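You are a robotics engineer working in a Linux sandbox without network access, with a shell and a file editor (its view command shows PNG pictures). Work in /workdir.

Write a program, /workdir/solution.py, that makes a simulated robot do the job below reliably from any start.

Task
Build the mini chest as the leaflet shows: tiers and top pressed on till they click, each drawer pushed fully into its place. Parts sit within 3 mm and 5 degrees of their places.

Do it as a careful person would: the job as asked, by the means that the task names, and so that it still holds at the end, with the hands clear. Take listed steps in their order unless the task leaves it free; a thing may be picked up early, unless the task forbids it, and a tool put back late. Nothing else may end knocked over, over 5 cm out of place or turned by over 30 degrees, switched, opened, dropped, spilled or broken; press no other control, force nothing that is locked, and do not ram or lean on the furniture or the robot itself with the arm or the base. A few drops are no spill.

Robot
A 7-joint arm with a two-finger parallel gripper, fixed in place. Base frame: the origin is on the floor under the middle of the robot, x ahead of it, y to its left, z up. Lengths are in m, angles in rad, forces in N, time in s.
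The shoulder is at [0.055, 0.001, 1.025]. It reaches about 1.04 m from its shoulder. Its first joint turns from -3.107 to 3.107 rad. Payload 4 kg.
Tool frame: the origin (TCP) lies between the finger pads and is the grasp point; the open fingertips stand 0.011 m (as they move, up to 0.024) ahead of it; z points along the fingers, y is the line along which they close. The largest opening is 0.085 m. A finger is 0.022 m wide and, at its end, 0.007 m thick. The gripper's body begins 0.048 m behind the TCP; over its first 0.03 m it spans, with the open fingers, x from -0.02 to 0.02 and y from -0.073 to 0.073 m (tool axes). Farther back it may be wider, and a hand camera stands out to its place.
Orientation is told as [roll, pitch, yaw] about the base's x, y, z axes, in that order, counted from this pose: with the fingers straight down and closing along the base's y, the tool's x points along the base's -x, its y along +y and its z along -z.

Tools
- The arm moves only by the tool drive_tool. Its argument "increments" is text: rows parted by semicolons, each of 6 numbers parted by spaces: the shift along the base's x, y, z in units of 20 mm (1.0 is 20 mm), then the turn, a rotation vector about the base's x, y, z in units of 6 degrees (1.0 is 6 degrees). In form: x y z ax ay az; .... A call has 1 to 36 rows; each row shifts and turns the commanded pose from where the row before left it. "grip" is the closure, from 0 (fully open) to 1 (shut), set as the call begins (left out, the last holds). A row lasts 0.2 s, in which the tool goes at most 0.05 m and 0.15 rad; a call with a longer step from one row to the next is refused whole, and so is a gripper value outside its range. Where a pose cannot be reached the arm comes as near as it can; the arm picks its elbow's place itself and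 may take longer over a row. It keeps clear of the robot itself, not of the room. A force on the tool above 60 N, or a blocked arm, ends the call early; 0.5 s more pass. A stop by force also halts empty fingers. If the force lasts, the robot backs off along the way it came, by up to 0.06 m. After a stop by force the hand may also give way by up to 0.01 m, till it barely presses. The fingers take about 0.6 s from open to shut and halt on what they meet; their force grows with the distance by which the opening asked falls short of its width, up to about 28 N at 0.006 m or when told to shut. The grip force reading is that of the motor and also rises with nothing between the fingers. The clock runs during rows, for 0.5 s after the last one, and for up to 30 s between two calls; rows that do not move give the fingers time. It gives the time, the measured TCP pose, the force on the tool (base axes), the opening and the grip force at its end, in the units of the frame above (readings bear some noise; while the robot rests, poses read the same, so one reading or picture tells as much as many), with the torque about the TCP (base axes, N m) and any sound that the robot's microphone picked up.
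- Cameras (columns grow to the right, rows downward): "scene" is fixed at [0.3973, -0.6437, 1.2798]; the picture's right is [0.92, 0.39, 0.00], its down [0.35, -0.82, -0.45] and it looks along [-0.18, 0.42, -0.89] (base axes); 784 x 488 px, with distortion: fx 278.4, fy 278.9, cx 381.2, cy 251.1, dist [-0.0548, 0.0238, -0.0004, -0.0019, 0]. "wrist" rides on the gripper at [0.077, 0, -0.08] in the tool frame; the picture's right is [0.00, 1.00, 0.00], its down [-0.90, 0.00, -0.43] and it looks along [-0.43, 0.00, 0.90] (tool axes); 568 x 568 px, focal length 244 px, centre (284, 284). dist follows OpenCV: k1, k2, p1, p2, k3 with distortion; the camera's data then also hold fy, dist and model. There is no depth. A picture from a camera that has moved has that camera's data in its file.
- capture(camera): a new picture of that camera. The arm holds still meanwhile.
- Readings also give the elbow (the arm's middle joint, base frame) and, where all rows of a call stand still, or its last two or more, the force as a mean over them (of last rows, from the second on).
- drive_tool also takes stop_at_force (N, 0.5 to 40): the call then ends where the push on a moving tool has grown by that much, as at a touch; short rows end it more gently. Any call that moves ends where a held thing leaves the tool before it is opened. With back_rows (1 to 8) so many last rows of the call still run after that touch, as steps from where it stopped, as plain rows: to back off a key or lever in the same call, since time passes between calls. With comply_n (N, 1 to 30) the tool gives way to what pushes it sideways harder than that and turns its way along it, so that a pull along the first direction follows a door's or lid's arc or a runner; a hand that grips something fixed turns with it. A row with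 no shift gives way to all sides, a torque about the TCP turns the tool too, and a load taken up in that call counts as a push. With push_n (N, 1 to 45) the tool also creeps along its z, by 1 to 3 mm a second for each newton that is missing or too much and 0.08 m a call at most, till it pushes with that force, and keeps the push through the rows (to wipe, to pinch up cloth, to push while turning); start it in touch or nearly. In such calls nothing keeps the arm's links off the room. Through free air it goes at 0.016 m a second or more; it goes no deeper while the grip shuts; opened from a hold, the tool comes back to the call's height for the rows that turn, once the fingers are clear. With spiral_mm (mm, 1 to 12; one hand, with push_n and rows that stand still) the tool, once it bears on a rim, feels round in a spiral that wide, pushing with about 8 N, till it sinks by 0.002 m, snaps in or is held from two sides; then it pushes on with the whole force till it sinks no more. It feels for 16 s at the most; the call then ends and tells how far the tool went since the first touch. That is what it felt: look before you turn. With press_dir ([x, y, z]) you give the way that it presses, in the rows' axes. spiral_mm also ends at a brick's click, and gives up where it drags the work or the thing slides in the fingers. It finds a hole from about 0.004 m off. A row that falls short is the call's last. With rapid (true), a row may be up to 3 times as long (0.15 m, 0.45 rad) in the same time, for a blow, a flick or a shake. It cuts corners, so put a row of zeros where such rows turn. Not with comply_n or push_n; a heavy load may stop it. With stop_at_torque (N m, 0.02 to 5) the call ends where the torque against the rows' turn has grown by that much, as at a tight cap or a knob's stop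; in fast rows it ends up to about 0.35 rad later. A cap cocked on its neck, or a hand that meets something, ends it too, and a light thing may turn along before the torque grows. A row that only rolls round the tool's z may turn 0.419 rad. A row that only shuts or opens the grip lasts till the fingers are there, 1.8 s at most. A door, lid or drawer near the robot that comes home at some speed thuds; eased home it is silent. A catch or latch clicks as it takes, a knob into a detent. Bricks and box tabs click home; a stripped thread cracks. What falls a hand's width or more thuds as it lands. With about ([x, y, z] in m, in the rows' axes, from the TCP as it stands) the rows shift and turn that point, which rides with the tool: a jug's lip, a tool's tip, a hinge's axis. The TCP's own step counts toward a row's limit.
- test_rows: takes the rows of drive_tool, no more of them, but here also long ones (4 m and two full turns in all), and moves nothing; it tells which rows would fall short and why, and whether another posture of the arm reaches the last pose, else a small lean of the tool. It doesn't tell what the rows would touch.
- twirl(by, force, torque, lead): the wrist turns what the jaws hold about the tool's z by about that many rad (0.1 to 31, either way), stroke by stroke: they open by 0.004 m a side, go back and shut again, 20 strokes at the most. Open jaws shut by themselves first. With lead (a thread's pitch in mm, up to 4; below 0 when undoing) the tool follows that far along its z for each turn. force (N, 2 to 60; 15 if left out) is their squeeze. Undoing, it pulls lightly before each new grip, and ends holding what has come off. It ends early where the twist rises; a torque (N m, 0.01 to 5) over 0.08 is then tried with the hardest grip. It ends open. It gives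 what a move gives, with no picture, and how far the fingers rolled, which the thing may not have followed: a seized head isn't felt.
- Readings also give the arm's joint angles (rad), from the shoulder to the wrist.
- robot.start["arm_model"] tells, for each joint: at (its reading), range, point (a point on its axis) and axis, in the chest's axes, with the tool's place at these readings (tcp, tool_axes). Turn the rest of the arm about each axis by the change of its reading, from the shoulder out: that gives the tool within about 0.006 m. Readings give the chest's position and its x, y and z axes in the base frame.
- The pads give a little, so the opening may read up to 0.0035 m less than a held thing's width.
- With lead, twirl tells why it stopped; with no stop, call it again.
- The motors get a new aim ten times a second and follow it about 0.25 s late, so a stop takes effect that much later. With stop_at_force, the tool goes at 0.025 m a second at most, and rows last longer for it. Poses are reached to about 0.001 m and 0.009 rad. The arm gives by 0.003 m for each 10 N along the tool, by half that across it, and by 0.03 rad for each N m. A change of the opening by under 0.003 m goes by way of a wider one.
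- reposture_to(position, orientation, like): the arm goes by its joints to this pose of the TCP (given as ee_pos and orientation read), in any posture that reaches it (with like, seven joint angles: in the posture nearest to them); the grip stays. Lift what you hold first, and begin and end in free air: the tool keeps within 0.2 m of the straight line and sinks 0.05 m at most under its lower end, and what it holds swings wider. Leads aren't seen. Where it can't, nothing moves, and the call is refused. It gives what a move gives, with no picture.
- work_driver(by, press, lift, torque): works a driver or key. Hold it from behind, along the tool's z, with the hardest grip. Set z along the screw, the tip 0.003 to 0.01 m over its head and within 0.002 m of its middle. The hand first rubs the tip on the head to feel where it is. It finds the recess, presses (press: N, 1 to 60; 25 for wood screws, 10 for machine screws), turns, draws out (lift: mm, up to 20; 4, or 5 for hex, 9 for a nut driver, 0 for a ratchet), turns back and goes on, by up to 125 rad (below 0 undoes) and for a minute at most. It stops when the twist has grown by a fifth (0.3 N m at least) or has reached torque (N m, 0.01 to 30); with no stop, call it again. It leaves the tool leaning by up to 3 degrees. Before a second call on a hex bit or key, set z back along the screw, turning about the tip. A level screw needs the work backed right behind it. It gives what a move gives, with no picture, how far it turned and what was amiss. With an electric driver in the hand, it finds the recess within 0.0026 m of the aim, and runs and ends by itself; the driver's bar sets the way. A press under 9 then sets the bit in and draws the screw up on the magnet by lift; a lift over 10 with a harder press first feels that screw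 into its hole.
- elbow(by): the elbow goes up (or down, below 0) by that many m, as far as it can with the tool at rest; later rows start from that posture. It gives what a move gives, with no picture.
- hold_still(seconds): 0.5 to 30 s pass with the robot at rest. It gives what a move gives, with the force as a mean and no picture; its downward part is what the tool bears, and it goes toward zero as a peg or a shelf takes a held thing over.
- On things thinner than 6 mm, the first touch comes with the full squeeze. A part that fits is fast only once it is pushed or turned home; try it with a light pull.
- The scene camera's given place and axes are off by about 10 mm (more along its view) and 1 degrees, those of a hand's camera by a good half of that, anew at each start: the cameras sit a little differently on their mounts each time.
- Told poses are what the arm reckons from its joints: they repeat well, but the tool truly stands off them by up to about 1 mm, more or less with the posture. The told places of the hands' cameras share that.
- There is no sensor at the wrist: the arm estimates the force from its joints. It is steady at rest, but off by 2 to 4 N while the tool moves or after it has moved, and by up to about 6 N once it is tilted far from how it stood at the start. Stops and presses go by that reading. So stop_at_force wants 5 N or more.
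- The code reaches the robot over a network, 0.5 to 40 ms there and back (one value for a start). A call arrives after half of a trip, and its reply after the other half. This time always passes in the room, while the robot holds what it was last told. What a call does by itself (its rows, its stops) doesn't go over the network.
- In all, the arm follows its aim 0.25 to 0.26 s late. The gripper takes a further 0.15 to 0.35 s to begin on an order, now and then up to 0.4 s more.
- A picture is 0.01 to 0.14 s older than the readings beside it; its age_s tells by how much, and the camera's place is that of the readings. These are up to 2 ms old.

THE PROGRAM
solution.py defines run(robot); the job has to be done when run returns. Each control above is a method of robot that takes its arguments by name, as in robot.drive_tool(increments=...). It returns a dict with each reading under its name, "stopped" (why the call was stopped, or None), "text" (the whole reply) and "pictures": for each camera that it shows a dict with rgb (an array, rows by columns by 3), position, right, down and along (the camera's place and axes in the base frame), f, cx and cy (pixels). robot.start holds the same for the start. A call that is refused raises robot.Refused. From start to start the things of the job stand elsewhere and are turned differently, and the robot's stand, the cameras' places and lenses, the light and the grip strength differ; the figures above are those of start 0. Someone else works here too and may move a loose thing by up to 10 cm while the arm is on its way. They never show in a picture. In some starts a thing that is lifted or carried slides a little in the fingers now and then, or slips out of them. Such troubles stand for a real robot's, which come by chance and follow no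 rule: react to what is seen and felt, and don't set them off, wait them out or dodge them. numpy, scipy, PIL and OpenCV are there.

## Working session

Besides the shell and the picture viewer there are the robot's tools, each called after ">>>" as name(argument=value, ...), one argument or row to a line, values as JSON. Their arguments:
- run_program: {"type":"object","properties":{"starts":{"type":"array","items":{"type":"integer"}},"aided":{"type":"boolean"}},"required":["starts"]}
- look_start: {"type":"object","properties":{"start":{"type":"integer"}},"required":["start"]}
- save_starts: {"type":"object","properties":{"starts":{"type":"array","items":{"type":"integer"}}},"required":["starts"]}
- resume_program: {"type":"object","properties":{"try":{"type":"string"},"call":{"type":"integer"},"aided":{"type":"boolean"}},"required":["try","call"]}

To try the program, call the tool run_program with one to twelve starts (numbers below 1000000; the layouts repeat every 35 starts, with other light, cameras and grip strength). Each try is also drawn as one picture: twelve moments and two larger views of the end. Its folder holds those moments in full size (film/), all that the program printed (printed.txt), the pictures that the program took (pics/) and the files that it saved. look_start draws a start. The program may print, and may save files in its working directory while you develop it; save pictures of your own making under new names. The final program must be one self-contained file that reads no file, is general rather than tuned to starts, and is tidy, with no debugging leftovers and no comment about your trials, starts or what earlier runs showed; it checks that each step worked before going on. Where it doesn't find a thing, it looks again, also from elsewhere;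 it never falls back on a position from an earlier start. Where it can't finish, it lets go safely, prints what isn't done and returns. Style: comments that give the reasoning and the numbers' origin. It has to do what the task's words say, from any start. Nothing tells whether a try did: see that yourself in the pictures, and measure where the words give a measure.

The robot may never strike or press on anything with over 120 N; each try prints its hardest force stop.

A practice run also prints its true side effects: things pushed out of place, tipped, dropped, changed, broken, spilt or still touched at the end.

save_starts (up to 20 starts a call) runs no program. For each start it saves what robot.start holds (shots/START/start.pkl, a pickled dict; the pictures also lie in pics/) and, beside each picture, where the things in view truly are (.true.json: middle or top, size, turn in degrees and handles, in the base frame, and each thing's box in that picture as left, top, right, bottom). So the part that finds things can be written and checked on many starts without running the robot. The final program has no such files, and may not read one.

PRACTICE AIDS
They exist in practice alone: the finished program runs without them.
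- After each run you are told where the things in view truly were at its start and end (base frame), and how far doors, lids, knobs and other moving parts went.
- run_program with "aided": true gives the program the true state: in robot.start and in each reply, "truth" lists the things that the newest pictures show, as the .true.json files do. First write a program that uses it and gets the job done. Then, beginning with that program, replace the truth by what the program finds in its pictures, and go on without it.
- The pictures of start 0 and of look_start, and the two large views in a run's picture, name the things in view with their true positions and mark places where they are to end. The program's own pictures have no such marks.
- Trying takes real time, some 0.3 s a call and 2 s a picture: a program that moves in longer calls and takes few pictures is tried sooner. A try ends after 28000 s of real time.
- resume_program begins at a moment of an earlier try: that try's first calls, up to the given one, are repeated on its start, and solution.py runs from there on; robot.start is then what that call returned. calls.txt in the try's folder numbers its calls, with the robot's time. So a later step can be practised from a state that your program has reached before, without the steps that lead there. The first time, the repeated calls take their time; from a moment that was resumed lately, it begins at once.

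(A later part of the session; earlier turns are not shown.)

```bash
cd /workdir; wc -l src/*.py; cat src/a_head.py src/b_vision.py
```

```text
  261 src/a_head.py
  329 src/b_vision.py
  155 src/c_arm.py
  214 src/d_bench.py
  542 src/e_job.py
 1501 total
"""Builds the mini chest: three tiers and the top on the plinth, then six drawers.

Every part is found by its colour and measured by fitting a model of its edges to
pictures of the hand camera, which is first calibrated on the plinth. A part is
measured again in the fingers just before it goes into its place, so neither a
crooked grip nor a slide on the way matters. Grips and paths are chosen by testing
a model of the hand against everything that has been seen.

Poses are 4 x 4 matrices. A part's frame has its origin in the middle of its
underside, x to the right as seen from its front, y to its back and z up.
"""

import itertools
from collections import namedtuple
from functools import lru_cache

import cv2
import numpy as np
from scipy.optimize import least_squares
from scipy.spatial.transform import Rotation

MM = 0.001
DEG = np.pi / 180

# The leaflet, from the bottom up: each tier with its left and its right drawer.
LEAFLET = (("purple", "yellow", "white"),
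           ("teal", "orange", "yellow"),
           ("pink", "white", "orange"))


class Trouble(Exception):
    """A step did not go as it should; the message says what was seen or felt."""


# ---------------------------------------------------------------------------
# Poses
# ---------------------------------------------------------------------------

def pose(rotation=np.eye(3), origin=(0, 0, 0)):
    T = np.eye(4)
    T[:3, :3], T[:3, 3] = rotation, origin
    return T


def shift(x=0.0, y=0.0, z=0.0):
    return pose(origin=(x, y, z))


def turn(axes, angles):
    return pose(Rotation.from_euler(axes, angles).as_matrix())


def inverse(T):
    return pose(T[:3, :3].T, -T[:3, :3].T @ T[:3, 3])


def apply(T, points):
    return points @ T[:3, :3].T + T[:3, 3]


def nudge(six):
    """The pose for a shift and a rotation vector."""
    return pose(Rotation.from_rotvec(six[3:]).as_matrix(), six[:3])


def offset(A, B):
    """Shift and rotation vector that lead from A to B, in A's axes."""
    D = inverse(A) @ B
    return np.r_[D[:3, 3], Rotation.from_matrix(D[:3, :3]).as_rotvec()]


def raised(T, height):
    return shift(z=height) @ T


def wrap(angle):
    return (angle + np.pi) % (2 * np.pi) - np.pi


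def spread(x, y, z, roll, pitch, yaw):
    """How far a pose may be off, given in mm and degrees."""
    return np.r_[np.array([x, y, z]) * MM, np.array([roll, pitch, yaw]) * DEG]


FINGERS_DOWN = pose(np.diag([-1.0, 1.0, -1.0]))


def pointing(heading, lean=0.0):
    """Fingers down but leaning towards `heading`; the camera rides on the other side."""
    return turn("ZY", (heading, -lean)) @ FINGERS_DOWN


# ---------------------------------------------------------------------------
# The parts. Sizes are in mm, as measured in close pictures from several sides.
# ---------------------------------------------------------------------------

# A colour is a line in the plane (log R/G, log B/G): from washed out by glare to
# deep in shade. The plane is white-balanced so that the board lies at BOARD_TINT.
TINTS = {"board": ((-0.11, 0.14), (-0.25, 0.32)), "wood": ((0.14, -0.24), (0.25, -0.42)),
         "white": ((-0.02, 0.03), (0.05, -0.10)), "yellow": ((0.11, -0.58), (0.26, -1.80)),
         "orange": ((0.38, -0.27), (0.85, -1.50)), "purple": ((0.13, 0.33), (0.36, 0.80)),
         "teal": ((-0.45, -0.03), (-1.60, -0.10)), "pink": ((0.30, 0.06), (0.85, 0.22))}
COLOURS = list(TINTS)
BOARD_TINT = np.array([-0.17, 0.22])

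TABLE_HEIGHT = 0.73  # a table's usual height; it only aims the first look
PLINTH_HEIGHT, TIER_HEIGHT, PEG_HEIGHT = 14 * MM, 40 * MM, 6 * MM
HALF_DEPTH = 45 * MM       # from the middle of the chest to its face
BAY_X = 30.25 * MM         # middle of a bay, which is 55.5 mm wide for a drawer of 54
BAY_FLOOR = 3 * MM         # a bay is 32 mm high for a drawer of 30
DRAWER_HALF = 42.5 * MM    # half a drawer's length without its knob
DRAWER_HOME = -1.5 * MM    # y of a drawer that touches the back wall
KNOB = np.array([0, -53.5, 18]) * MM  # middle of the knob's face


def boxes(*rows):
    """Rows of (x0, x1, y0, y1, z0, z1) in mm, as an array [box, low or high, axis]."""
    return np.array(rows, float).reshape(-1, 3, 2).transpose(0, 2, 1) * MM


def corners(box):
    return np.array(list(itertools.product(*box.T)))


def box_edges(solid, step=4 * MM):
    """Points on the outer edges of a union of boxes, and the edges' directions."""
    points, along = [], []
    for box, axis in itertools.product(solid, range(3)):
        length = box[1, axis] - box[0, axis]
        count = max(1, int(length / step))
        run = np.outer((np.arange(count) + 0.5) / count * length, np.eye(3)[axis])
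        for corner in corners(box):
            if corner[axis] == box[0, axis]:
                points.append(corner + run)
                along += [axis] * count
    points, along = np.concatenate(points), np.array(along)
    # On an outer edge just one of the four quarters around it is filled.
    first, second = np.eye(3)[(along + 1) % 3], np.eye(3)[(along + 2) % 3]
    filled = 0
    for a, b in itertools.product((-1e-4, 1e-4), repeat=2):
        probe = (points + a * first + b * second)[:, None]
        filled += ((probe > solid[:, 0]) & (probe < solid[:, 1])).all(2).any(1)
    keep = np.nonzero(filled == 1)[0]
    keep = keep[np.unique(np.round(points[keep] / 2e-3), axis=0, return_index=True)[1]]
    return points[keep], np.eye(3)[along[keep]]


class Shape:
    """Coloured boxes, and points on the edges that pictures show of them."""

    def __init__(self, solid, tints, points, along):
        self.solid, self.tints, self.points, self.along = solid, tints, points, along
        self.bounds = np.array([solid[:, 0].min(0), solid[:, 1].max(0)])

    @classmethod
    def of(cls, colour, walls, extras=(), rings=()):
        """`extras` only hide things; `rings` are round edges (y, z, radius) about y."""
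        points, along = box_edges(boxes(*walls))
        angles = np.arange(0, 360, 15) * DEG
        cos, sin = np.cos(angles), np.sin(angles)
        for y, z, radius in rings:
            ring = np.c_[radius * cos, np.full_like(cos, y), z + radius * sin] * MM
            points, along = np.r_[points, ring], np.r_[along, np.c_[-sin, 0 * cos, cos]]
        solid = boxes(*walls, *extras)
        return cls(solid, np.full(len(solid), COLOURS.index(colour)), points, along)

    def joined(self, other, origin=np.zeros(3)):
        return Shape(np.r_[self.solid, other.solid + origin], np.r_[self.tints, other.tints],
                     np.r_[self.points, other.points + origin], np.r_[self.along, other.along])


def pegs(z):
    return [(x - 2.5, x + 2.5, y - 2.5, y + 2.5, z, z + 6) for x in (-63, 63) for y in (-34, 34)]


def frame(height, floor):
    """What a tier and the top share: two sides, the divider, the back and the floor."""
    return [(-68, -58, -45, 45, 0, height), (58, 68, -45, 45, 0, height),
            (-2.5, 2.5, -45, 45, 0, height), (-68, 68, 41, 45, 0, height),
            (-68, 68, -45, 45, 0, floor)]


@lru_cache
def shape_of(kind, colour):
    if kind == "tier":
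        return Shape.of(colour, frame(40, 3) + [(-68, 68, -45, -37, 35, 40)], pegs(40))
    if kind == "top":
        return Shape.of(colour, frame(18, 4) + [(-68, 68, -45, -41, 0, 18)])
    walls = [(-27, -24, -42.5, 42.5, 0, 30), (24, 27, -42.5, 42.5, 0, 30),
             (-27, 27, -42.5, -39.5, 0, 30), (-27, 27, 39.5, 42.5, 0, 30),
             (-27, 27, -42.5, 42.5, 0, 3)]
    knob = [(-a, a, -53.4, -48.5, 18 - b, 18 + b) for a, b in ((6, 2), (4.5, 4.5), (2, 6))]
    return Shape.of(colour, walls, knob + [(-3, 3, -48.5, -42.5, 15, 21)],
                    rings=((-52.7, 18, 6.4), (-48.5, 18, 6.4)))


PLINTH = Shape.of("white", [(-68, 68, -45, 45, 0, 14)], pegs(14))
# Four wooden rails hold the plinth on the board, with half a millimetre of play.
JIG = Shape.of("wood", [(-54, 54, -52, -45.5, 0, 9), (-54, 54, 45.5, 52, 0, 9),
                        (-75, -68.5, -30, 30, 0, 9), (68.5, 75, -30, 30, 0, 9)])


class Part:
    """A part of the kit. `pose` is where it was last seen, `sure` whether that still holds."""

    def __init__(self, kind, colour):
        self.kind, self.colour = kind, colour
        self.shape = shape_of(kind, colour)
        self.pose, self.sure = None, False
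        self.seen_in, self.sharpness = None, 0.0  # the view that gave the pose, and how near and whole

    def __str__(self):
        return f"{self.colour} {self.kind}"


# ---------------------------------------------------------------------------
# The hand, in tool axes, from the robot's data and side views of it
# ---------------------------------------------------------------------------

MAX_GAP = 85 * MM


def tip_ahead(gap):
    """The fingertips swing on links of 57 mm: 24 mm ahead of the TCP shut, 11 mm open."""
    return 24 * MM - 57 * MM * (1 - np.sqrt(1 - ((gap / 2 - 5 * MM) / (57 * MM)) ** 2))


def finger_boxes(gap):
    """Tip, pad, knuckle and links of the finger on the +y side."""
    h, t = gap / 2 / MM, tip_ahead(gap) / MM
    return boxes((-11, 11, h, h + 8, t - 8, t), (-11, 11, h, h + 13, t - 37, t - 8),
                 (-20, 20, h, h + 29, t - 52, t - 37), (-20, 20, h - 8, max(50, h + 31), -50, t - 52))


HAND_BODY = boxes((-20, 20, -73, 73, -100, -48),    # the gripper's flat body
                  (-38, 38, -25, 25, -260, -98),    # its round base and the wrist,
                  (-25, 25, -38, 38, -260, -98),    # as two crossed boxes
                  (35, 100, -18, 18, -118, -78),    # the camera on its stalk
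                  (30, 72, -47, 47, -170, -134),    # the wrist's sensor bar
                  (-58, -30, -22, 22, -120, -80))   # the box opposite the camera


def skin(solid, step):
    """Points all over the faces of some boxes."""
    points = []
    for low, high in solid:
        axes = [np.linspace(a, b, int(np.ceil((b - a) / step)) + 1) for a, b in zip(low, high)]
        grid = np.stack(np.meshgrid(*axes), -1).reshape(-1, 3)
        points.append(grid[((grid == low) | (grid == high)).any(1)])
    return np.concatenate(points)


BODY_SKIN = skin(HAND_BODY, 13 * MM)


@lru_cache
def hand_skin(gap):
    finger = skin(finger_boxes(gap), 6 * MM)
    return np.r_[finger, finger * (1, -1, 1), BODY_SKIN]


# ---------------------------------------------------------------------------
# Seeing
# ---------------------------------------------------------------------------

def camera_pose(picture):
    axes = np.array([picture["right"], picture["down"], picture["along"]]).T
    return pose(Rotation.from_matrix(axes).as_matrix(), picture["position"])


def colour_shares(rgb):
    """For each pixel, how surely it has each of COLOURS."""
    logs = np.log(cv2.GaussianBlur(rgb.astype(np.float32), (0, 0), 0.9) + 4)
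    tint = logs[..., [0, 2]] - logs[..., [1]]
    # The cameras' casts put the board near (-0.10, 0.17); home in on it from there.
    board = np.array([-0.10, 0.17])
    sample = tint[::3, ::3][logs[::3, ::3, 2] > np.log(55)]
    for radius in (0.10, 0.07, 0.05):
        near = sample[np.linalg.norm(sample - board, axis=1) < radius]
        if len(near) > 300:
            board = np.median(near, 0)
    tint += (BOARD_TINT - board).astype(np.float32)
    shares = []
    for start, end in np.array(list(TINTS.values()), np.float32):
        line = end - start
        part = np.clip((tint - start) @ line / (line @ line), 0, 1)
        miss = tint - start - part[..., None] * line
        # Tints scatter by about 0.06, the deeper ones more: little light is left in a channel.
        width = 0.06 + 0.06 * part * np.linalg.norm(line)
        shares.append(np.exp(-0.5 * (miss[..., 0] ** 2 + miss[..., 1] ** 2) / width ** 2))
    shares = np.stack(shares, -1)
    return shares / (shares.sum(-1, keepdims=True) + 0.03)


class View:
    """A picture with its camera's pose; for the hand camera, also what the hand hides."""

    def __init__(self, picture, camera, tool=None, gap=None):
        self.picture, self.tool, self.gap = picture, tool, gap
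        self.image = cv2.GaussianBlur(picture["rgb"].astype(np.float32), (0, 0), 0.6)
        self.shares = colour_shares(picture["rgb"])
        self.focus = np.array([picture["f"], picture.get("fy", picture["f"])])
        # The given centre counts from the picture's corner, not from the first pixel's middle.
        self.centre = np.array([picture["cx"], picture["cy"]]) - 0.5
        self.place(camera)

    def place(self, camera):
        self.camera = camera
        self.covered = np.zeros(self.image.shape[:2], np.uint8)
        if self.tool is None:
            return
        finger = finger_boxes(self.gap)
        links = np.r_[corners(finger[2]), corners(boxes((-20, 20, 4, 70, -76, -62))[0])]
        pieces = [corners(finger[0]), corners(finger[1]), links]
        pieces += [piece * (1, -1, 1) for piece in pieces]
        pieces.append(corners(boxes((-19, 19, -36, 36, -80, -55))[0]))
        for piece in pieces:
            hull = cv2.convexHull(self.pixels(apply(self.tool, piece)).round().astype(np.int32))
            cv2.fillConvexPoly(self.covered, hull, 1)
        self.covered = cv2.dilate(self.covered, np.ones((7, 7)))

    def pixels(self, points):
        """Lens distortion is left out: only the scene camera has it, and that only aims the hand."""
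        local = apply(inverse(self.camera), points)
        return local[:, :2] / np.maximum(local[:, 2:], 5 * MM) * self.focus + self.centre

    def shows(self, pixels):
        rows, columns = self.covered.shape
        inside = ((pixels > 3) & (pixels < (columns - 4, rows - 4))).all(1)
        u, v = pixels[inside].round().astype(int).T
        inside[inside] = self.covered[v, u] == 0
        return inside

    def share(self, pixels, tints):
        rows, columns = self.covered.shape
        u = np.clip(pixels[..., 0].round().astype(int), 0, columns - 1)
        v = np.clip(pixels[..., 1].round().astype(int), 0, rows - 1)
        return self.shares[v, u, tints]

    def plan(self, colour, grid, height):
        """The colour's share at the points of a level grid (x, y) at this height."""
        flat = grid.reshape(-1, 2)
        pixels = self.pixels(np.c_[flat, np.full(len(flat), height)])
        return (self.share(pixels, COLOURS.index(colour)) * self.shows(pixels)).reshape(grid.shape[:2])


def cast(solid, eye, rays):
    """Where each ray first meets a box: in ray lengths (or inf), the box, the face's axis."""
    rays = np.where(np.abs(rays) < 1e-9, 1e-9, rays)[:, None]
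    low, high = (solid[:, 0] - eye) / rays, (solid[:, 1] - eye) / rays
    near = np.minimum(low, high)
    enter, leave = near.max(2), np.maximum(low, high).min(2)
    enter[(enter >= leave) | (leave < 0)] = np.inf
    rows, box = np.arange(len(rays)), enter.argmin(1)
    return enter[rows, box], box, near[rows, box].argmax(1)


class Edges:
    """A shape's edges as one view should show them, and the picture's edges near each.

    For every visible point of the shape, `found` holds the offsets in pixels, along
    `normals`, of the best few edges, and `merit` how well each agrees with the model.
    """

    def __init__(self, view, shape, T, others, reach):
        to_camera = inverse(view.camera) @ T
        eye = inverse(to_camera)[:3, 3]
        facing = cast(shape.solid, eye, shape.points - eye)[0] > 0.997
        points, along = shape.points[facing], shape.along[facing]
        world = apply(T, points)
        pixels = view.pixels(world)
        seen = view.shows(pixels)
        for solid, place in others:
            back = inverse(place)
            there = apply(back, view.camera[:3, 3])
            seen &= cast(solid, there, apply(back, world) - there)[0] > 0.98
        self.visible = seen.sum() / max(len(seen), 1)
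        self.points, self.pixels = points[seen], pixels[seen]
        tangents = view.pixels(apply(T, self.points + 1e-4 * along[seen])) - self.pixels
        tangents /= np.linalg.norm(tangents, axis=1, keepdims=True) + 1e-12
        self.normals = tangents[:, ::-1] * (-1, 1)

        # How far each edge moves along its normal for a small shift or turn of the shape.
        local = apply(to_camera, self.points)
        slope = self.normals * view.focus / local[:, 2:]
        slope = np.c_[slope, -(slope * local[:, :2]).sum(1) / local[:, 2]] @ to_camera[:3, :3]
        self.jacobian = np.c_[slope, np.cross(self.points, slope)]

        self.found, self.merit = np.zeros((2, len(self.points), 4))
        if len(self.points):
            sides = [self._side(view, shape, T, eye, to_camera, step) for step in (-1.2, 1.2)]
            self._search(view, tangents, sides, reach)

    def _side(self, view, shape, T, eye, to_camera, step):
        """What the model has beside each edge: its colour (-1 for nothing), and if it faces up."""
        plane = (self.pixels + step * self.normals - view.centre) / view.focus
        rays = np.c_[plane, np.ones(len(plane))] @ to_camera[:3, :3]
        distance, box, axis = cast(shape.solid, eye, rays)
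        hit = np.isfinite(distance)
        return np.where(hit, shape.tints[box], -1), hit & (np.abs(T[2, axis]) > 0.8)

    def _search(self, view, tangents, sides, reach):
        steps = np.arange(-reach - 1, reach + 1.01, 0.5)
        line = self.pixels[:, None] + steps[:, None] * self.normals[:, None]
        profile = sum(cv2.remap(view.image, (line + k * tangents[:, None]).astype(np.float32), None,
                                cv2.INTER_CUBIC, borderMode=cv2.BORDER_REPLICATE) for k in (-1.5, 0, 1.5)) / 3
        change = profile[:, 2:] - profile[:, :-2]
        size = np.linalg.norm(change, axis=2)
        before, here, after = size[:, :-2], size[:, 1:-1], size[:, 2:]
        place = steps[2:-2] + 0.25 * (before - after) / np.minimum(before - 2 * here + after, -1e-6)
        # Grain makes steps of about 2 grey levels; from 6 on an edge is real.
        merit = here ** 2 / (here ** 2 + 6 ** 2) * ((here > before) & (here >= after))
        (tint_a, up_a), (tint_b, up_b) = sides
        own = np.maximum(tint_a, tint_b)
        for tint, step in ((tint_a, -1.5), (tint_b, 1.5)):
            beside = line[:, 2:-2] + step * self.normals[:, None]
            share = view.share(beside, np.where(tint < 0, own, tint)[:, None])
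            merit *= np.where(tint[:, None] < 0, 1 - 0.5 * share, 0.25 + 0.75 * share)
        # Light comes from above: within one colour, a rim is brighter than the wall beside it.
        expected = (up_b.astype(int) - up_a) * (tint_a == tint_b)
        merit *= np.where(change[:, 1:-1].sum(2) * expected[:, None] < 0, 0.4, 1)
        best = np.argsort(-merit, axis=1)[:, :4]
        self.merit = np.take_along_axis(merit, best, 1)
        self.found = np.where(self.merit > 0, np.take_along_axis(place, best, 1), 0)

    def nearest(self, width):
        """For each point the offset of the edge that suits it best, and that edge's weight."""
        weight = self.merit * np.exp(-0.5 * (self.found / width) ** 2)
        rows, best = np.arange(len(weight)), weight.argmax(1)
        return self.found[rows, best], weight[rows, best]


Fit = namedtuple("Fit", "pose quality visible")
# A true fit has a mean merit of 0.45 to 0.9, a false one seldom over 0.35.
GOOD_FIT, SURE_FIT = 0.42, 0.62


def rough_fit(edges, start, scatter):
    """The small motion that lays most edges on edges of the picture (cross-entropy search).

    Walls are a few pixels thick, so plain descent would catch on a neighbouring edge.
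    """
    rng = np.random.default_rng(0)
    keep = rng.permutation(len(edges.points))[:220]
    jacobian, found, merit = edges.jacobian[keep], edges.found[keep], edges.merit[keep]
    bins = np.arange(-40, 40.1, 0.5)
    mean, covariance = np.zeros(6), np.diag(scatter ** 2)
    for _ in range(8):
        trials = rng.multivariate_normal(mean, covariance, 900, check_valid="ignore")
        moves = trials @ jacobian.T
        width = np.clip(0.4 * moves.std(0).mean(), 0.7, 3)
        table = (merit[..., None] * np.exp(-0.5 * ((bins - found[..., None]) / width) ** 2)).max(1)
        index = np.clip(((moves - bins[0]) * 2).round().astype(int), 0, len(bins) - 1)
        score = table[np.arange(len(keep)), index].mean(1) - 0.004 * (((start + trials) / scatter) ** 2).sum(1)
        elite = trials[np.argsort(-score)[:45]]
        mean, covariance = elite.mean(0), 1.5 * np.cov(elite.T)
    return mean


def fit(view, shape, guess, scatter, others=(), rounds=2):
    """The shape's pose near `guess`, which may be off by about `scatter` (one sigma)."""
    T = guess
    for _ in range(rounds):
        edges = Edges(view, shape, T, others, 3)
        if len(edges.points) < 20:
            return Fit(guess, 0.0, 0.0)
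        reach = np.clip(2 * np.linalg.norm(edges.jacobian * scatter, axis=1).mean(), 4, 36)
        T = T @ nudge(rough_fit(Edges(view, shape, T, others, int(reach)), offset(guess, T), scatter))
    for width in (1.5, 1.0, 0.7, 0.7):
        edges = Edges(view, shape, T, others, 3)
        if len(edges.points) < 20:
            return Fit(guess, 0.0, 0.0)
        found, weight = edges.nearest(width)
        # Neighbouring points err together, so each counts as good to a whole pixel only.
        weighted = edges.jacobian.T * weight
        T = T @ nudge(np.linalg.solve(weighted @ edges.jacobian + np.diag(scatter ** -2.0),
                                      weighted @ found - offset(guess, T) / scatter ** 2))
    return Fit(T, edges.nearest(1.0)[1].mean(), edges.visible)


def level_grid(middle, half, cell):
    steps = np.arange(-half, half, cell)
    return np.stack(np.meshgrid(steps, steps), -1) + middle[:2]


def footprints(view, shape, colour, height, most):
    """Upright poses at this height where the colour fills the shape's outline, best first."""
    cell = 3 * MM
    grid = level_grid(view.camera[:3, 3], min(0.48, 1.6 * (view.camera[2, 3] - height)), cell)
    # A point is under the part only if both it and the point above it look like the part.
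    tall = shape.points[:, 2].max()
    under = np.minimum(view.plan(colour, grid, height + 3 * MM), view.plan(colour, grid, height + tall - 3 * MM))
    under = under.astype(np.float32)
    if under.sum() * cell ** 2 < 0.001:
        return []
    half = shape.bounds[1, :2]
    around = level_grid(np.full(2, cell / 2), 32.5 * cell, cell)
    yaws, scores = np.arange(0, 180, 10) * DEG, []
    for yaw in yaws:
        beyond = (np.abs(around @ turn("z", yaw)[:2, :2]) - half).max(2)
        inside, ring = beyond < 0, (beyond > 2 * MM) & (beyond < 10 * MM)
        scores.append(cv2.filter2D(under, -1, (inside / inside.sum() - 0.7 * ring / ring.sum()).astype(np.float32)))
    score, which = np.max(scores, 0), np.argmax(scores, 0)
    poses = []
    while len(poses) < most and score.max() > 0.25:
        at = np.unravel_index(score.argmax(), score.shape)
        poses.append(shift(*grid[at], height) @ turn("z", yaws[which[at]]))
        score[np.linalg.norm(grid - grid[at], axis=2) < 1.3 * half.min()] = 0
    return poses


HALF_TURN = turn("z", np.pi)


def outlines(view, shape, poses, others):
    """Pixels around the shape, and which of them it covers at each of the poses."""
    around = view.pixels(np.concatenate([apply(T, corners(shape.bounds)) for T in poses]))
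    low, high = np.clip([around.min(0), around.max(0)], 0, view.covered.shape[::-1])
    pixels = np.stack(np.meshgrid(*np.linspace(low, high, 70).T), -1).reshape(-1, 2)
    pixels = pixels[view.shows(pixels)]
    rays = np.c_[(pixels - view.centre) / view.focus, np.ones(len(pixels))]

    def depth(solid, T):
        back = inverse(T) @ view.camera
        return cast(solid, back[:3, 3], rays @ back[:3, :3].T)[0]

    hidden_from = np.min([np.full(len(rays), np.inf), *[depth(*other) for other in others]], 0)
    return pixels, [depth(shape.solid, T) < hidden_from for T in poses]


def filling(view, shape, T, others):
    """How much of what the shape covers at this pose has its colour."""
    pixels, (covers,) = outlines(view, shape, [T], others)
    share = view.share(pixels[covers], shape.tints[0])
    if COLOURS[shape.tints[0]] != "white":
        # Glare washes a colour out until it looks like wood or white.
        share = share + 0.6 * sum(view.share(pixels[covers], COLOURS.index(pale)) for pale in ("wood", "white"))
    return share.sum() / max(len(share), 1)


def right_way_round(view, shape, found, others):
    """The fit or its half turn: a tier tells its front by its edges, a drawer by its knob's outline."""
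    poses = found.pose, found.pose @ HALF_TURN
    pixels, covered = outlines(view, shape, poses, others)
    share = view.share(pixels, shape.tints[0])
    scores = []
    for T, covers in zip(poses, covered):
        weights = Edges(view, shape, T, others, 3).nearest(1.0)[1]
        # An edge that is not there still finds a merit of about 0.35 by chance.
        scores.append((weights - 0.35).sum() / len(shape.points)
                      + 12 * (share[covers] - 0.5).sum() / max(np.any(covered, 0).sum(), 1))
    if scores[0] >= scores[1]:
        return found
    return fit(view, shape, poses[1], spread(1, 1, 1, 0.5, 0.5, 1), others, rounds=0)


def calibrate(views, poses, mount, plinth):
    """The camera's mount and the plinth's pose that explain all views of it together.

    `poses` are the plinth's poses as fitted in each view alone. Also gives the median
    miss in pixels.
    """
    for width in (1.0, 1.0, 0.7):
        marks = []
        for view, seen_at in zip(views, poses):
            edges = Edges(view, PLINTH, seen_at, [(JIG.solid, seen_at)], 3)
            found, weight = edges.nearest(width)
            marks.append((view, edges.points, edges.pixels + found[:, None] * edges.normals,
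                          edges.normals, np.sqrt(weight)))

        def misses(x):
            result = []
            for view, points, pixels, normals, weight in marks:
                local = apply(inverse(view.tool @ mount @ nudge(x[:6])) @ plinth @ nudge(x[6:]), points)
                model = local[:, :2] / local[:, 2:] * view.focus + view.centre
                result.append(((model - pixels) * normals).sum(1) * weight)
            return np.concatenate(result)

        # The board is level, which leaves the plinth its place and its heading.
        def level(x):
            return np.r_[x[:9], 0, 0, x[9]]

        result = least_squares(lambda x: misses(level(x)), np.zeros(10), loss="soft_l1", f_scale=0.3, x_scale=1e-3)
        mount, plinth = mount @ nudge(result.x[:6]), plinth @ nudge(level(result.x)[6:])
        for view in views:
            view.place(view.tool @ mount)
        poses = [plinth] * len(views)
    return mount, plinth, np.median(np.abs(result.fun))
```

```bash
cd /workdir; cat src/c_arm.py src/d_bench.py
```

```text
# ---------------------------------------------------------------------------
# Moving
# ---------------------------------------------------------------------------

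# From the robot's arm model: the wrist lies 0.31 m behind the TCP, and the elbow's
# limits keep it between 0.244 and 0.735 m from the shoulder.
SHOULDER = np.array([0.055, 0.001, 1.025])
WRIST_BACK, NEAREST, FARTHEST = 0.31, 0.25, 0.72
MOST_ROWS = 36


def wrist_of(tool):
    return tool[:3, 3] - WRIST_BACK * tool[:3, 2] - SHOULDER


def in_reach(tool):
    return NEAREST <= np.linalg.norm(wrist_of(tool)) <= FARTHEST


def within_reach(tool):
    """The pose, drawn in or out on its level as far as the arm needs."""
    wrist = wrist_of(tool)
    level = np.linalg.norm(wrist[:2])
    least, most = np.sqrt(np.maximum(np.array([NEAREST, FARTHEST]) ** 2 - wrist[2] ** 2, 0.2 ** 2))
    return shift(*wrist[:2] * (np.clip(level, least, most) / level - 1)) @ tool


def heading_of(tool):
    """Where the side opposite the camera points; the same as the yaw for a part."""
    return np.arctan2(-tool[0, 1], tool[1, 1])


def bearing_of(tool):
    return np.arctan2(*wrist_of(tool)[1::-1])


def twist_of(tool):
    """About the last joint's angle: zero with the camera on the side away from the robot."""
    return wrap(heading_of(tool) - bearing_of(tool) - np.pi)


def rows_along(start, path, step, turn_step):
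    rows = []
    for goal in path:
        move = goal[:3, 3] - start[:3, 3]
        spin = Rotation.from_matrix(goal[:3, :3] @ start[:3, :3].T).as_rotvec()
        count = max(1, int(np.ceil(max(np.linalg.norm(move) / step, np.linalg.norm(spin) / turn_step))))
        rows += [" ".join(f"{v:.5f}" for v in np.r_[move / (20 * MM), spin / (6 * DEG)] / count)] * count
        start = goal
    return rows


class Arm:
    def __init__(self, robot):
        self.robot, self.reading = robot, robot.start
        self.aim = self.tool  # where the rows sent so far are reckoned to hold the tool
        self.mount = inverse(self.tool) @ camera_pose(robot.start["pictures"]["wrist"])
        self.snaps = self.pops = 0  # how often a joint was heard to click home, and to let go

    @property
    def tool(self):
        return shift(*self.reading["ee_pos"]) @ turn("xyz", self.reading["orientation"]) @ FINGERS_DOWN

    @property
    def gap(self):
        return self.reading["finger_gap"]

    def _listen(self, reply):
        heard = str(reply.get("heard", ""))
        self.snaps += heard.count("snap")
        self.pops += heard.count("pop")
        return reply

    def view(self):
        picture = self._listen(self.robot.capture(camera="wrist"))["pictures"]["wrist"]
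        return View(picture, self.tool @ self.mount, self.tool, self.gap)

    def move(self, *path, opening=None, step=40 * MM, rest=1, **options):
        """Goes through the poses, then rests for some rows. Returns why it stopped, or None."""
        path = [*path, *[path[-1]] * rest]
        rows = rows_along(self.aim, path, step, 8 * DEG)
        if opening is not None:
            options["grip"] = float(np.clip(1 - opening / MAX_GAP, 0, 1))
        for first in range(0, len(rows), MOST_ROWS):
            increments = ";".join(rows[first:first + MOST_ROWS])
            self.reading = self._listen(self.robot.drive_tool(increments=increments, **options))
            if self.reading["stopped"]:
                break
        # A small miss is partly sag, which lasts, and partly the motors' steps of a tenth
        # of a degree, which do not. So the next move makes up for half of it only.
        small = not self.reading["stopped"] and self.miss(path[-1]) < 2.5 * MM
        self.aim = path[-1] @ nudge(0.5 * offset(path[-1], self.tool)) if small else self.tool
        return self.reading["stopped"]

    def miss(self, goal):
        return np.linalg.norm(goal[:3, 3] - self.tool[:3, 3])

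    def set_fingers(self, opening):
        # Up to 0.75 s pass before the fingers start, and a whole stroke takes 0.6 s.
        self.move(self.aim, opening=opening, rest=3)

    def press(self, depth):
        """Aims this much lower for a moment; the arm's give makes 1.6 N or more of each millimetre.

        Under a load the hand also strains away from the robot, with a quarter of that load.
        Some 5 N sideways at its top pry the chest's joints open, so the press leans inwards.
        """
        start, bearing = self.aim, bearing_of(self.aim)
        low = shift(-0.15 * depth * np.cos(bearing), -0.15 * depth * np.sin(bearing), -depth) @ start
        self.move(low, low, low, start, step=2 * MM)

    @property
    def contorted(self):
        """Whether the elbow has swung far aside or the wrist has flipped, as happens close to the robot."""
        _, _, upper_arm, _, forearm, _, _ = self.reading["joint angles"]
        return max(abs(upper_arm), abs(forearm)) > 60 * DEG

    def reposture(self, goal):
        """Goes there by the joints, ending with the elbow up and the wrist in the arm's plane."""
        orientation = Rotation.from_matrix((goal @ FINGERS_DOWN)[:3, :3]).as_euler("xyz")
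        like = [float(bearing_of(goal)), 0.3, 0, 1.5, 0, 1.35, float(twist_of(goal))]
        self.reading = self._listen(self.robot.reposture_to(position=goal[:3, 3].tolist(),
                                                            orientation=orientation.tolist(), like=like))
        self.aim = self.tool

    def turns_to(self, goal):
        """The changes of heading that end at this pose's, the easiest for the last joint first.

        That joint ends at 175 degrees either way; a swing of the elbow adds some 35 more.
        """
        *_, forearm, wrist, last = self.reading["joint angles"]
        now = twist_of(self.tool)
        now += 2 * np.pi * np.round((last + forearm * np.cos(wrist) - now) / (2 * np.pi))
        twists = [t for t in twist_of(goal) + 2 * np.pi * np.arange(-1, 2) if abs(t) < 215 * DEG]
        twists.sort(key=lambda t: abs(t) + 0.1 * abs(t - now))
        return [t - now + wrap(bearing_of(goal) - bearing_of(self.tool)) for t in twists]

    def can_follow(self, path, then=()):
        stride = int(np.ceil(len(path) / (MOST_ROWS - 2 - len(then))))
        rows = rows_along(self.aim, [*path[::stride], path[-1], *then], np.inf, np.inf)
        return "would fall short" not in self._listen(self.robot.test_rows(increments=";".join(rows)))


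def sweep(start, goal, turn_by, via=()):
    """Poses from start to goal, a row apart, with the heading changing by `turn_by`."""
    line = np.array([start[:3, 3], *via, goal[:3, 3]])
    run = np.r_[0, np.cumsum(np.linalg.norm(np.diff(line[:, :2], axis=0), axis=1) + 1e-9)]
    level = turn("z", -heading_of(start)) @ pose(start[:3, :3])
    tilt = offset(level, turn("z", -heading_of(goal)) @ pose(goal[:3, :3]))
    count = int(np.ceil(max(run[-1] / (35 * MM), (abs(turn_by) + np.linalg.norm(tilt)) / (7.5 * DEG))))
    return [shift(*(np.interp(s * run[-1], run, axis) for axis in line.T))
            @ turn("z", heading_of(start) + s * turn_by) @ level @ nudge(s * tilt)
            for s in np.linspace(0, 1, count + 1)]


# ---------------------------------------------------------------------------
# What is where, and where there is room
# ---------------------------------------------------------------------------

# Around the jig that it carries: the board, the table 9 mm below, and the leaflet, which
# stands behind the board and leans back by 27 degrees.
BOARD, TABLE = boxes((-380, 380, -220, 100, -9, 0), (-900, 900, -900, 900, -99, -9))
LEAFLET_FOOT = shift(0, 95 * MM, -9 * MM) @ turn("x", -27 * DEG)
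LEAFLET_BOX = boxes((-245, 245, 0, 200, -50, 310))[0]
LANES = boxes((-84, 84, -168, -45, 0, 200))[0]  # what the hand needs in front of the chest

ROUGH = spread(5, 5, 5, 5, 5, 6)       # a pose from an outline
CLOSE = spread(3, 3, 3, 3, 3, 3)       # a pose from an earlier fit
FLAT = spread(2, 2, 0.4, 0.2, 0.2, 2)  # a thing that stands on the board


def clearance(points, obstacles):
    """A lower bound of the distance from the points to some (pose, box); below zero inside."""
    least = np.inf
    for T, box in obstacles:
        local = apply(inverse(T), points)
        least = min(least, np.maximum(box[0] - local, local - box[1]).max(1).min())
    return least


def level_at(T, height):
    return shift(T[0, 3], T[1, 3], height) @ turn("z", heading_of(T))


class Bench:
    """The chest as far as it is built, and the parts that are still loose."""

    def __init__(self, plinth):
        self.jig = self.chest = plinth
        self.level = plinth[2, 3]
        self.built, self.height = PLINTH, PLINTH_HEIGHT
        self.drawers = []  # (part, its place in the chest)
        self.loose = [Part("tier", row[0]) for row in LEAFLET] + [Part("top", "white")]
        self.loose += [Part("drawer", colour) for row in LEAFLET for colour in row[1:]]

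    def placed(self, but=None):
        return [part for part in self.loose if part.sure and part is not but]

    def fixtures(self):
        knob = np.array([KNOB - 7 * MM * np.array([1, 0, 1]), KNOB + 7 * MM * np.array([1, 1.6, 1])])
        return [(self.jig, BOARD), (self.jig, TABLE), (self.jig, JIG.bounds),
                (self.jig @ LEAFLET_FOOT, LEAFLET_BOX), (self.chest, self.built.bounds),
                *[(self.chest @ home, knob) for _, home in self.drawers]]

    def obstacles(self, but=None):
        return self.fixtures() + [(part.pose, part.shape.bounds) for part in self.placed(but)]

    def hiders(self, but=None):
        return [(self.built.bounds[None], self.chest),
                *[(part.shape.bounds[None], part.pose) for part in self.placed(but)]]

    # -- keeping track of the loose parts --

    def update(self, view):
        """Measures the known parts anew, then looks for those that are unknown or gone."""
        for part in self.placed():
            self._confirm(view, part)
        for part in self.loose:
            if not part.sure:
                self._search(view, part)

    def _measure(self, view, part, guess, scatter):
        others = self.hiders(part)
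        found = fit(view, part.shape, guess, scatter, others)
        # One view is weak along its ray, so a part counts as flat on the board unless it shows otherwise.
        ray = found.pose[:3, 3] - view.camera[:3, 3]
        dropped = shift(*ray * (self.level - found.pose[2, 3]) / ray[2]) @ found.pose
        flat = fit(view, part.shape, level_at(dropped, self.level), FLAT, others, rounds=1)
        found = flat if flat.quality > found.quality - 0.03 else found
        if part.kind != "top":
            found = right_way_round(view, part.shape, found, others)
        # A fit that has caught on the wrong wall hangs partly over something else.
        return found._replace(quality=found.quality * min(1, filling(view, part.shape, found.pose, others) / 0.85) ** 2)

    def _note(self, view, part, found):
        sharpness = found.visible / np.linalg.norm(found.pose[:3, 3] - view.camera[:3, 3])
        if not part.sure or sharpness > 0.8 * part.sharpness:
            part.pose, part.sharpness, part.seen_in = found.pose, sharpness, view
        part.sure = True

    def _confirm(self, view, part):
        ray = part.pose[:3, 3] - view.camera[:3, 3]
        steep = -ray[2] > 0.6 * np.linalg.norm(ray)
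        if not steep or Edges(view, part.shape, part.pose, self.hiders(part), 3).visible < 0.45:
            return
        found = self._measure(view, part, part.pose, CLOSE)
        if found.quality < SURE_FIT:
            found = max(found, self._measure(view, part, part.pose, 1.6 * ROUGH), key=lambda found: found.quality)
        if found.quality > GOOD_FIT:
            self._note(view, part, found)
        else:
            part.sure = False

    def _search(self, view, part):
        guesses = footprints(view, part.shape, part.colour, self.level, 6)
        fits = [self._measure(view, part, guess, ROUGH) for guess in guesses if self._vacant(part, guess)]
        fits = [found for found in fits
                if found.quality > (GOOD_FIT if found.visible > 0.8 else SURE_FIT) and found.visible > 0.45
                and self._vacant(part, found.pose)]
        if fits:
            self._note(view, part, max(fits, key=lambda found: found.quality))
            # Half of the white top looks much like a white drawer.
            for other in self.placed(part):
                other.sure = self._vacant(other, other.pose)

    def _vacant(self, part, T):
        """Whether this part can be there, given the things that are at least as large."""
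        middle = apply(T, part.shape.bounds.mean(0)[None] * (1, 1, 0.5))
        larger = [(other.pose, other.shape.bounds) for other in self.placed(part)
                  if other.kind != "drawer" or part.kind == "drawer"]
        fixed = [(self.jig @ LEAFLET_FOOT, LEAFLET_BOX), (self.chest, self.built.bounds)]
        x, y, _ = apply(inverse(self.jig), middle)[0]
        return abs(x) < 0.6 and -0.32 < y < 0.3 and clearance(middle, larger + fixed) > 0

    # -- ways for the hand --

    def route(self, start, goal, turn_by, body, loaded):
        """Up, across and down. `body` is the hand with its load, as points in tool axes.

        A load goes low and around the chest, so that it has no long fall if it slips.
        """
        tops = [apply(part.pose, corners(part.shape.bounds))[:, 2].max() for part in self.placed()]
        floor = max([self.level + 30 * MM, *tops]) + 15 * MM
        vias = [()]
        if loaded:
            for end in (start, goal):
                x, _, z = apply(inverse(self.jig), end[:3, 3])
                vias.append([apply(self.jig, np.array([x, -0.135, z]))])
        ways = []
        for via in vias:
            poses = sweep(start, goal, turn_by, via)
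            if loaded:
                poses = [raised(T, min(start[2, 3], goal[2, 3]) - T[2, 3]) for T in poses]
            heights = np.array([self._free_height(T, body, floor) for T in poses])
            # The arm cuts corners, so it rises a row early and sinks a row late.
            heights = np.max([np.r_[heights[0], heights[:-1]], heights, np.r_[heights[1:], heights[-1]]], 0)
            way = [within_reach(raised(T, height - T[2, 3])) for T, height in zip(poses, heights)]
            ways.append((heights.max() + heights.mean() + 0.002 * len(way), way))
        way = min(ways, key=lambda entry: entry[0])[1]
        return [way[0], *way, way[-1], goal]

    def _free_height(self, tool, body, floor):
        tool = raised(tool, max(0, floor - apply(tool, body)[:, 2].min()))
        tall = self.fixtures()[3:5]
        while tool[2, 3] < self.level + 0.4 and clearance(apply(within_reach(tool), body), tall) < 11 * MM:
            tool = raised(tool, 10 * MM)
        return tool[2, 3]

    def spots(self, part):
        """Free places on the board for this part, near and roomy ones first."""
        outline = skin(part.shape.bounds[None] * (1, 1, 0) + (0, 0, 5 * MM), 12 * MM)
        things = self.obstacles(part)[2:] + [(self.jig, LANES)] * (part.kind == "drawer")
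        spots = []
        for x, y, yaw in itertools.product(np.arange(-0.33, 0.34, 0.03), np.arange(-0.17, 0.06, 0.022),
                                           np.arange(0, 360, 30) * DEG):
            local = shift(x, y) @ turn("z", yaw)
            edge = apply(local, outline)[:, :2]
            if (edge > BOARD[0, :2]).all() and (edge < BOARD[1, :2]).all():
                spot = self.jig @ local
                room = clearance(apply(spot, outline), things)
                if room > 5 * MM:
                    way = np.linalg.norm((spot - part.pose)[:2, 3])
                    spots.append((way + 0.03 * abs(wrap(heading_of(spot) - heading_of(part.pose)))
                                  - 8 * min(room, 25 * MM), spot))
        return [spot for _, spot in sorted(spots, key=lambda entry: entry[0])]


# ---------------------------------------------------------------------------
# Grips
# ---------------------------------------------------------------------------

class Grip:
    """The tool's pose in a part's frame. With a `final` grip the part can be built in."""

    def __init__(self, tip, heading, lean, width, final):
        self.width, self.opening = width * MM, (width + 13) * MM
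        self.pose = shift(*np.array(tip) * MM) @ pointing(heading * DEG, lean * DEG) @ shift(z=-tip_ahead(self.width))
        self.lean, self.final = lean * DEG, final
        self.failures = 0

    @property
    def skin(self):
        return hand_skin(self.opening)


def grips_for(kind):
    """Fingers astride a wall, or around a drawer, leaning along it by up to 35 degrees."""
    grips = []
    for lean, side in itertools.product(range(-35, 36, 5), (0, 180)):
        sin, cos = abs(np.sin(lean * DEG)), np.cos(lean * DEG)
        height, floor = {"tier": (40, 3), "top": (18, 4), "drawer": (30, 3)}[kind]
        # The fingertip's corner stays above the floor, the knuckle above the rim.
        z = max(floor + 3.5 + 11 * sin, height - 26, height - 35 * cos + 20 * sin)
        if kind == "drawer":
            # Held by its front and leaning back, a drawer goes 50 mm into its bay.
            grips += [Grip((0, y, max(z, 10)), 90 + side, lean, 54, y < 0 and side == 0 and 10 <= lean <= 30)
                      for y in (-25, 0, 25)]
            grips += [Grip((x, 0, z), 90 + side, lean, 3, False) for x in (-25.5, 25.5)]
            grips.append(Grip((0, 41, z), side, lean, 3, False))
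        else:
            # Only from the divider does a press bear on all four pegs.
            grips.append(Grip((0, 2, z), 90 + side, lean, 5, True))
            grips += [Grip((x, 0, z), 90 + side, lean, 10, False) for x in (-63, 63)]
            grips += [Grip((x, y, z), side, lean, 4, False)
                      for x in (-30, 30) for y in ((43,) if kind == "tier" else (43, -43))]
    return [grip for grip in grips
            if clearance(apply(grip.pose, grip.skin), [(np.eye(4), box) for box in shape_of(kind, "white").solid]) > MM]
```

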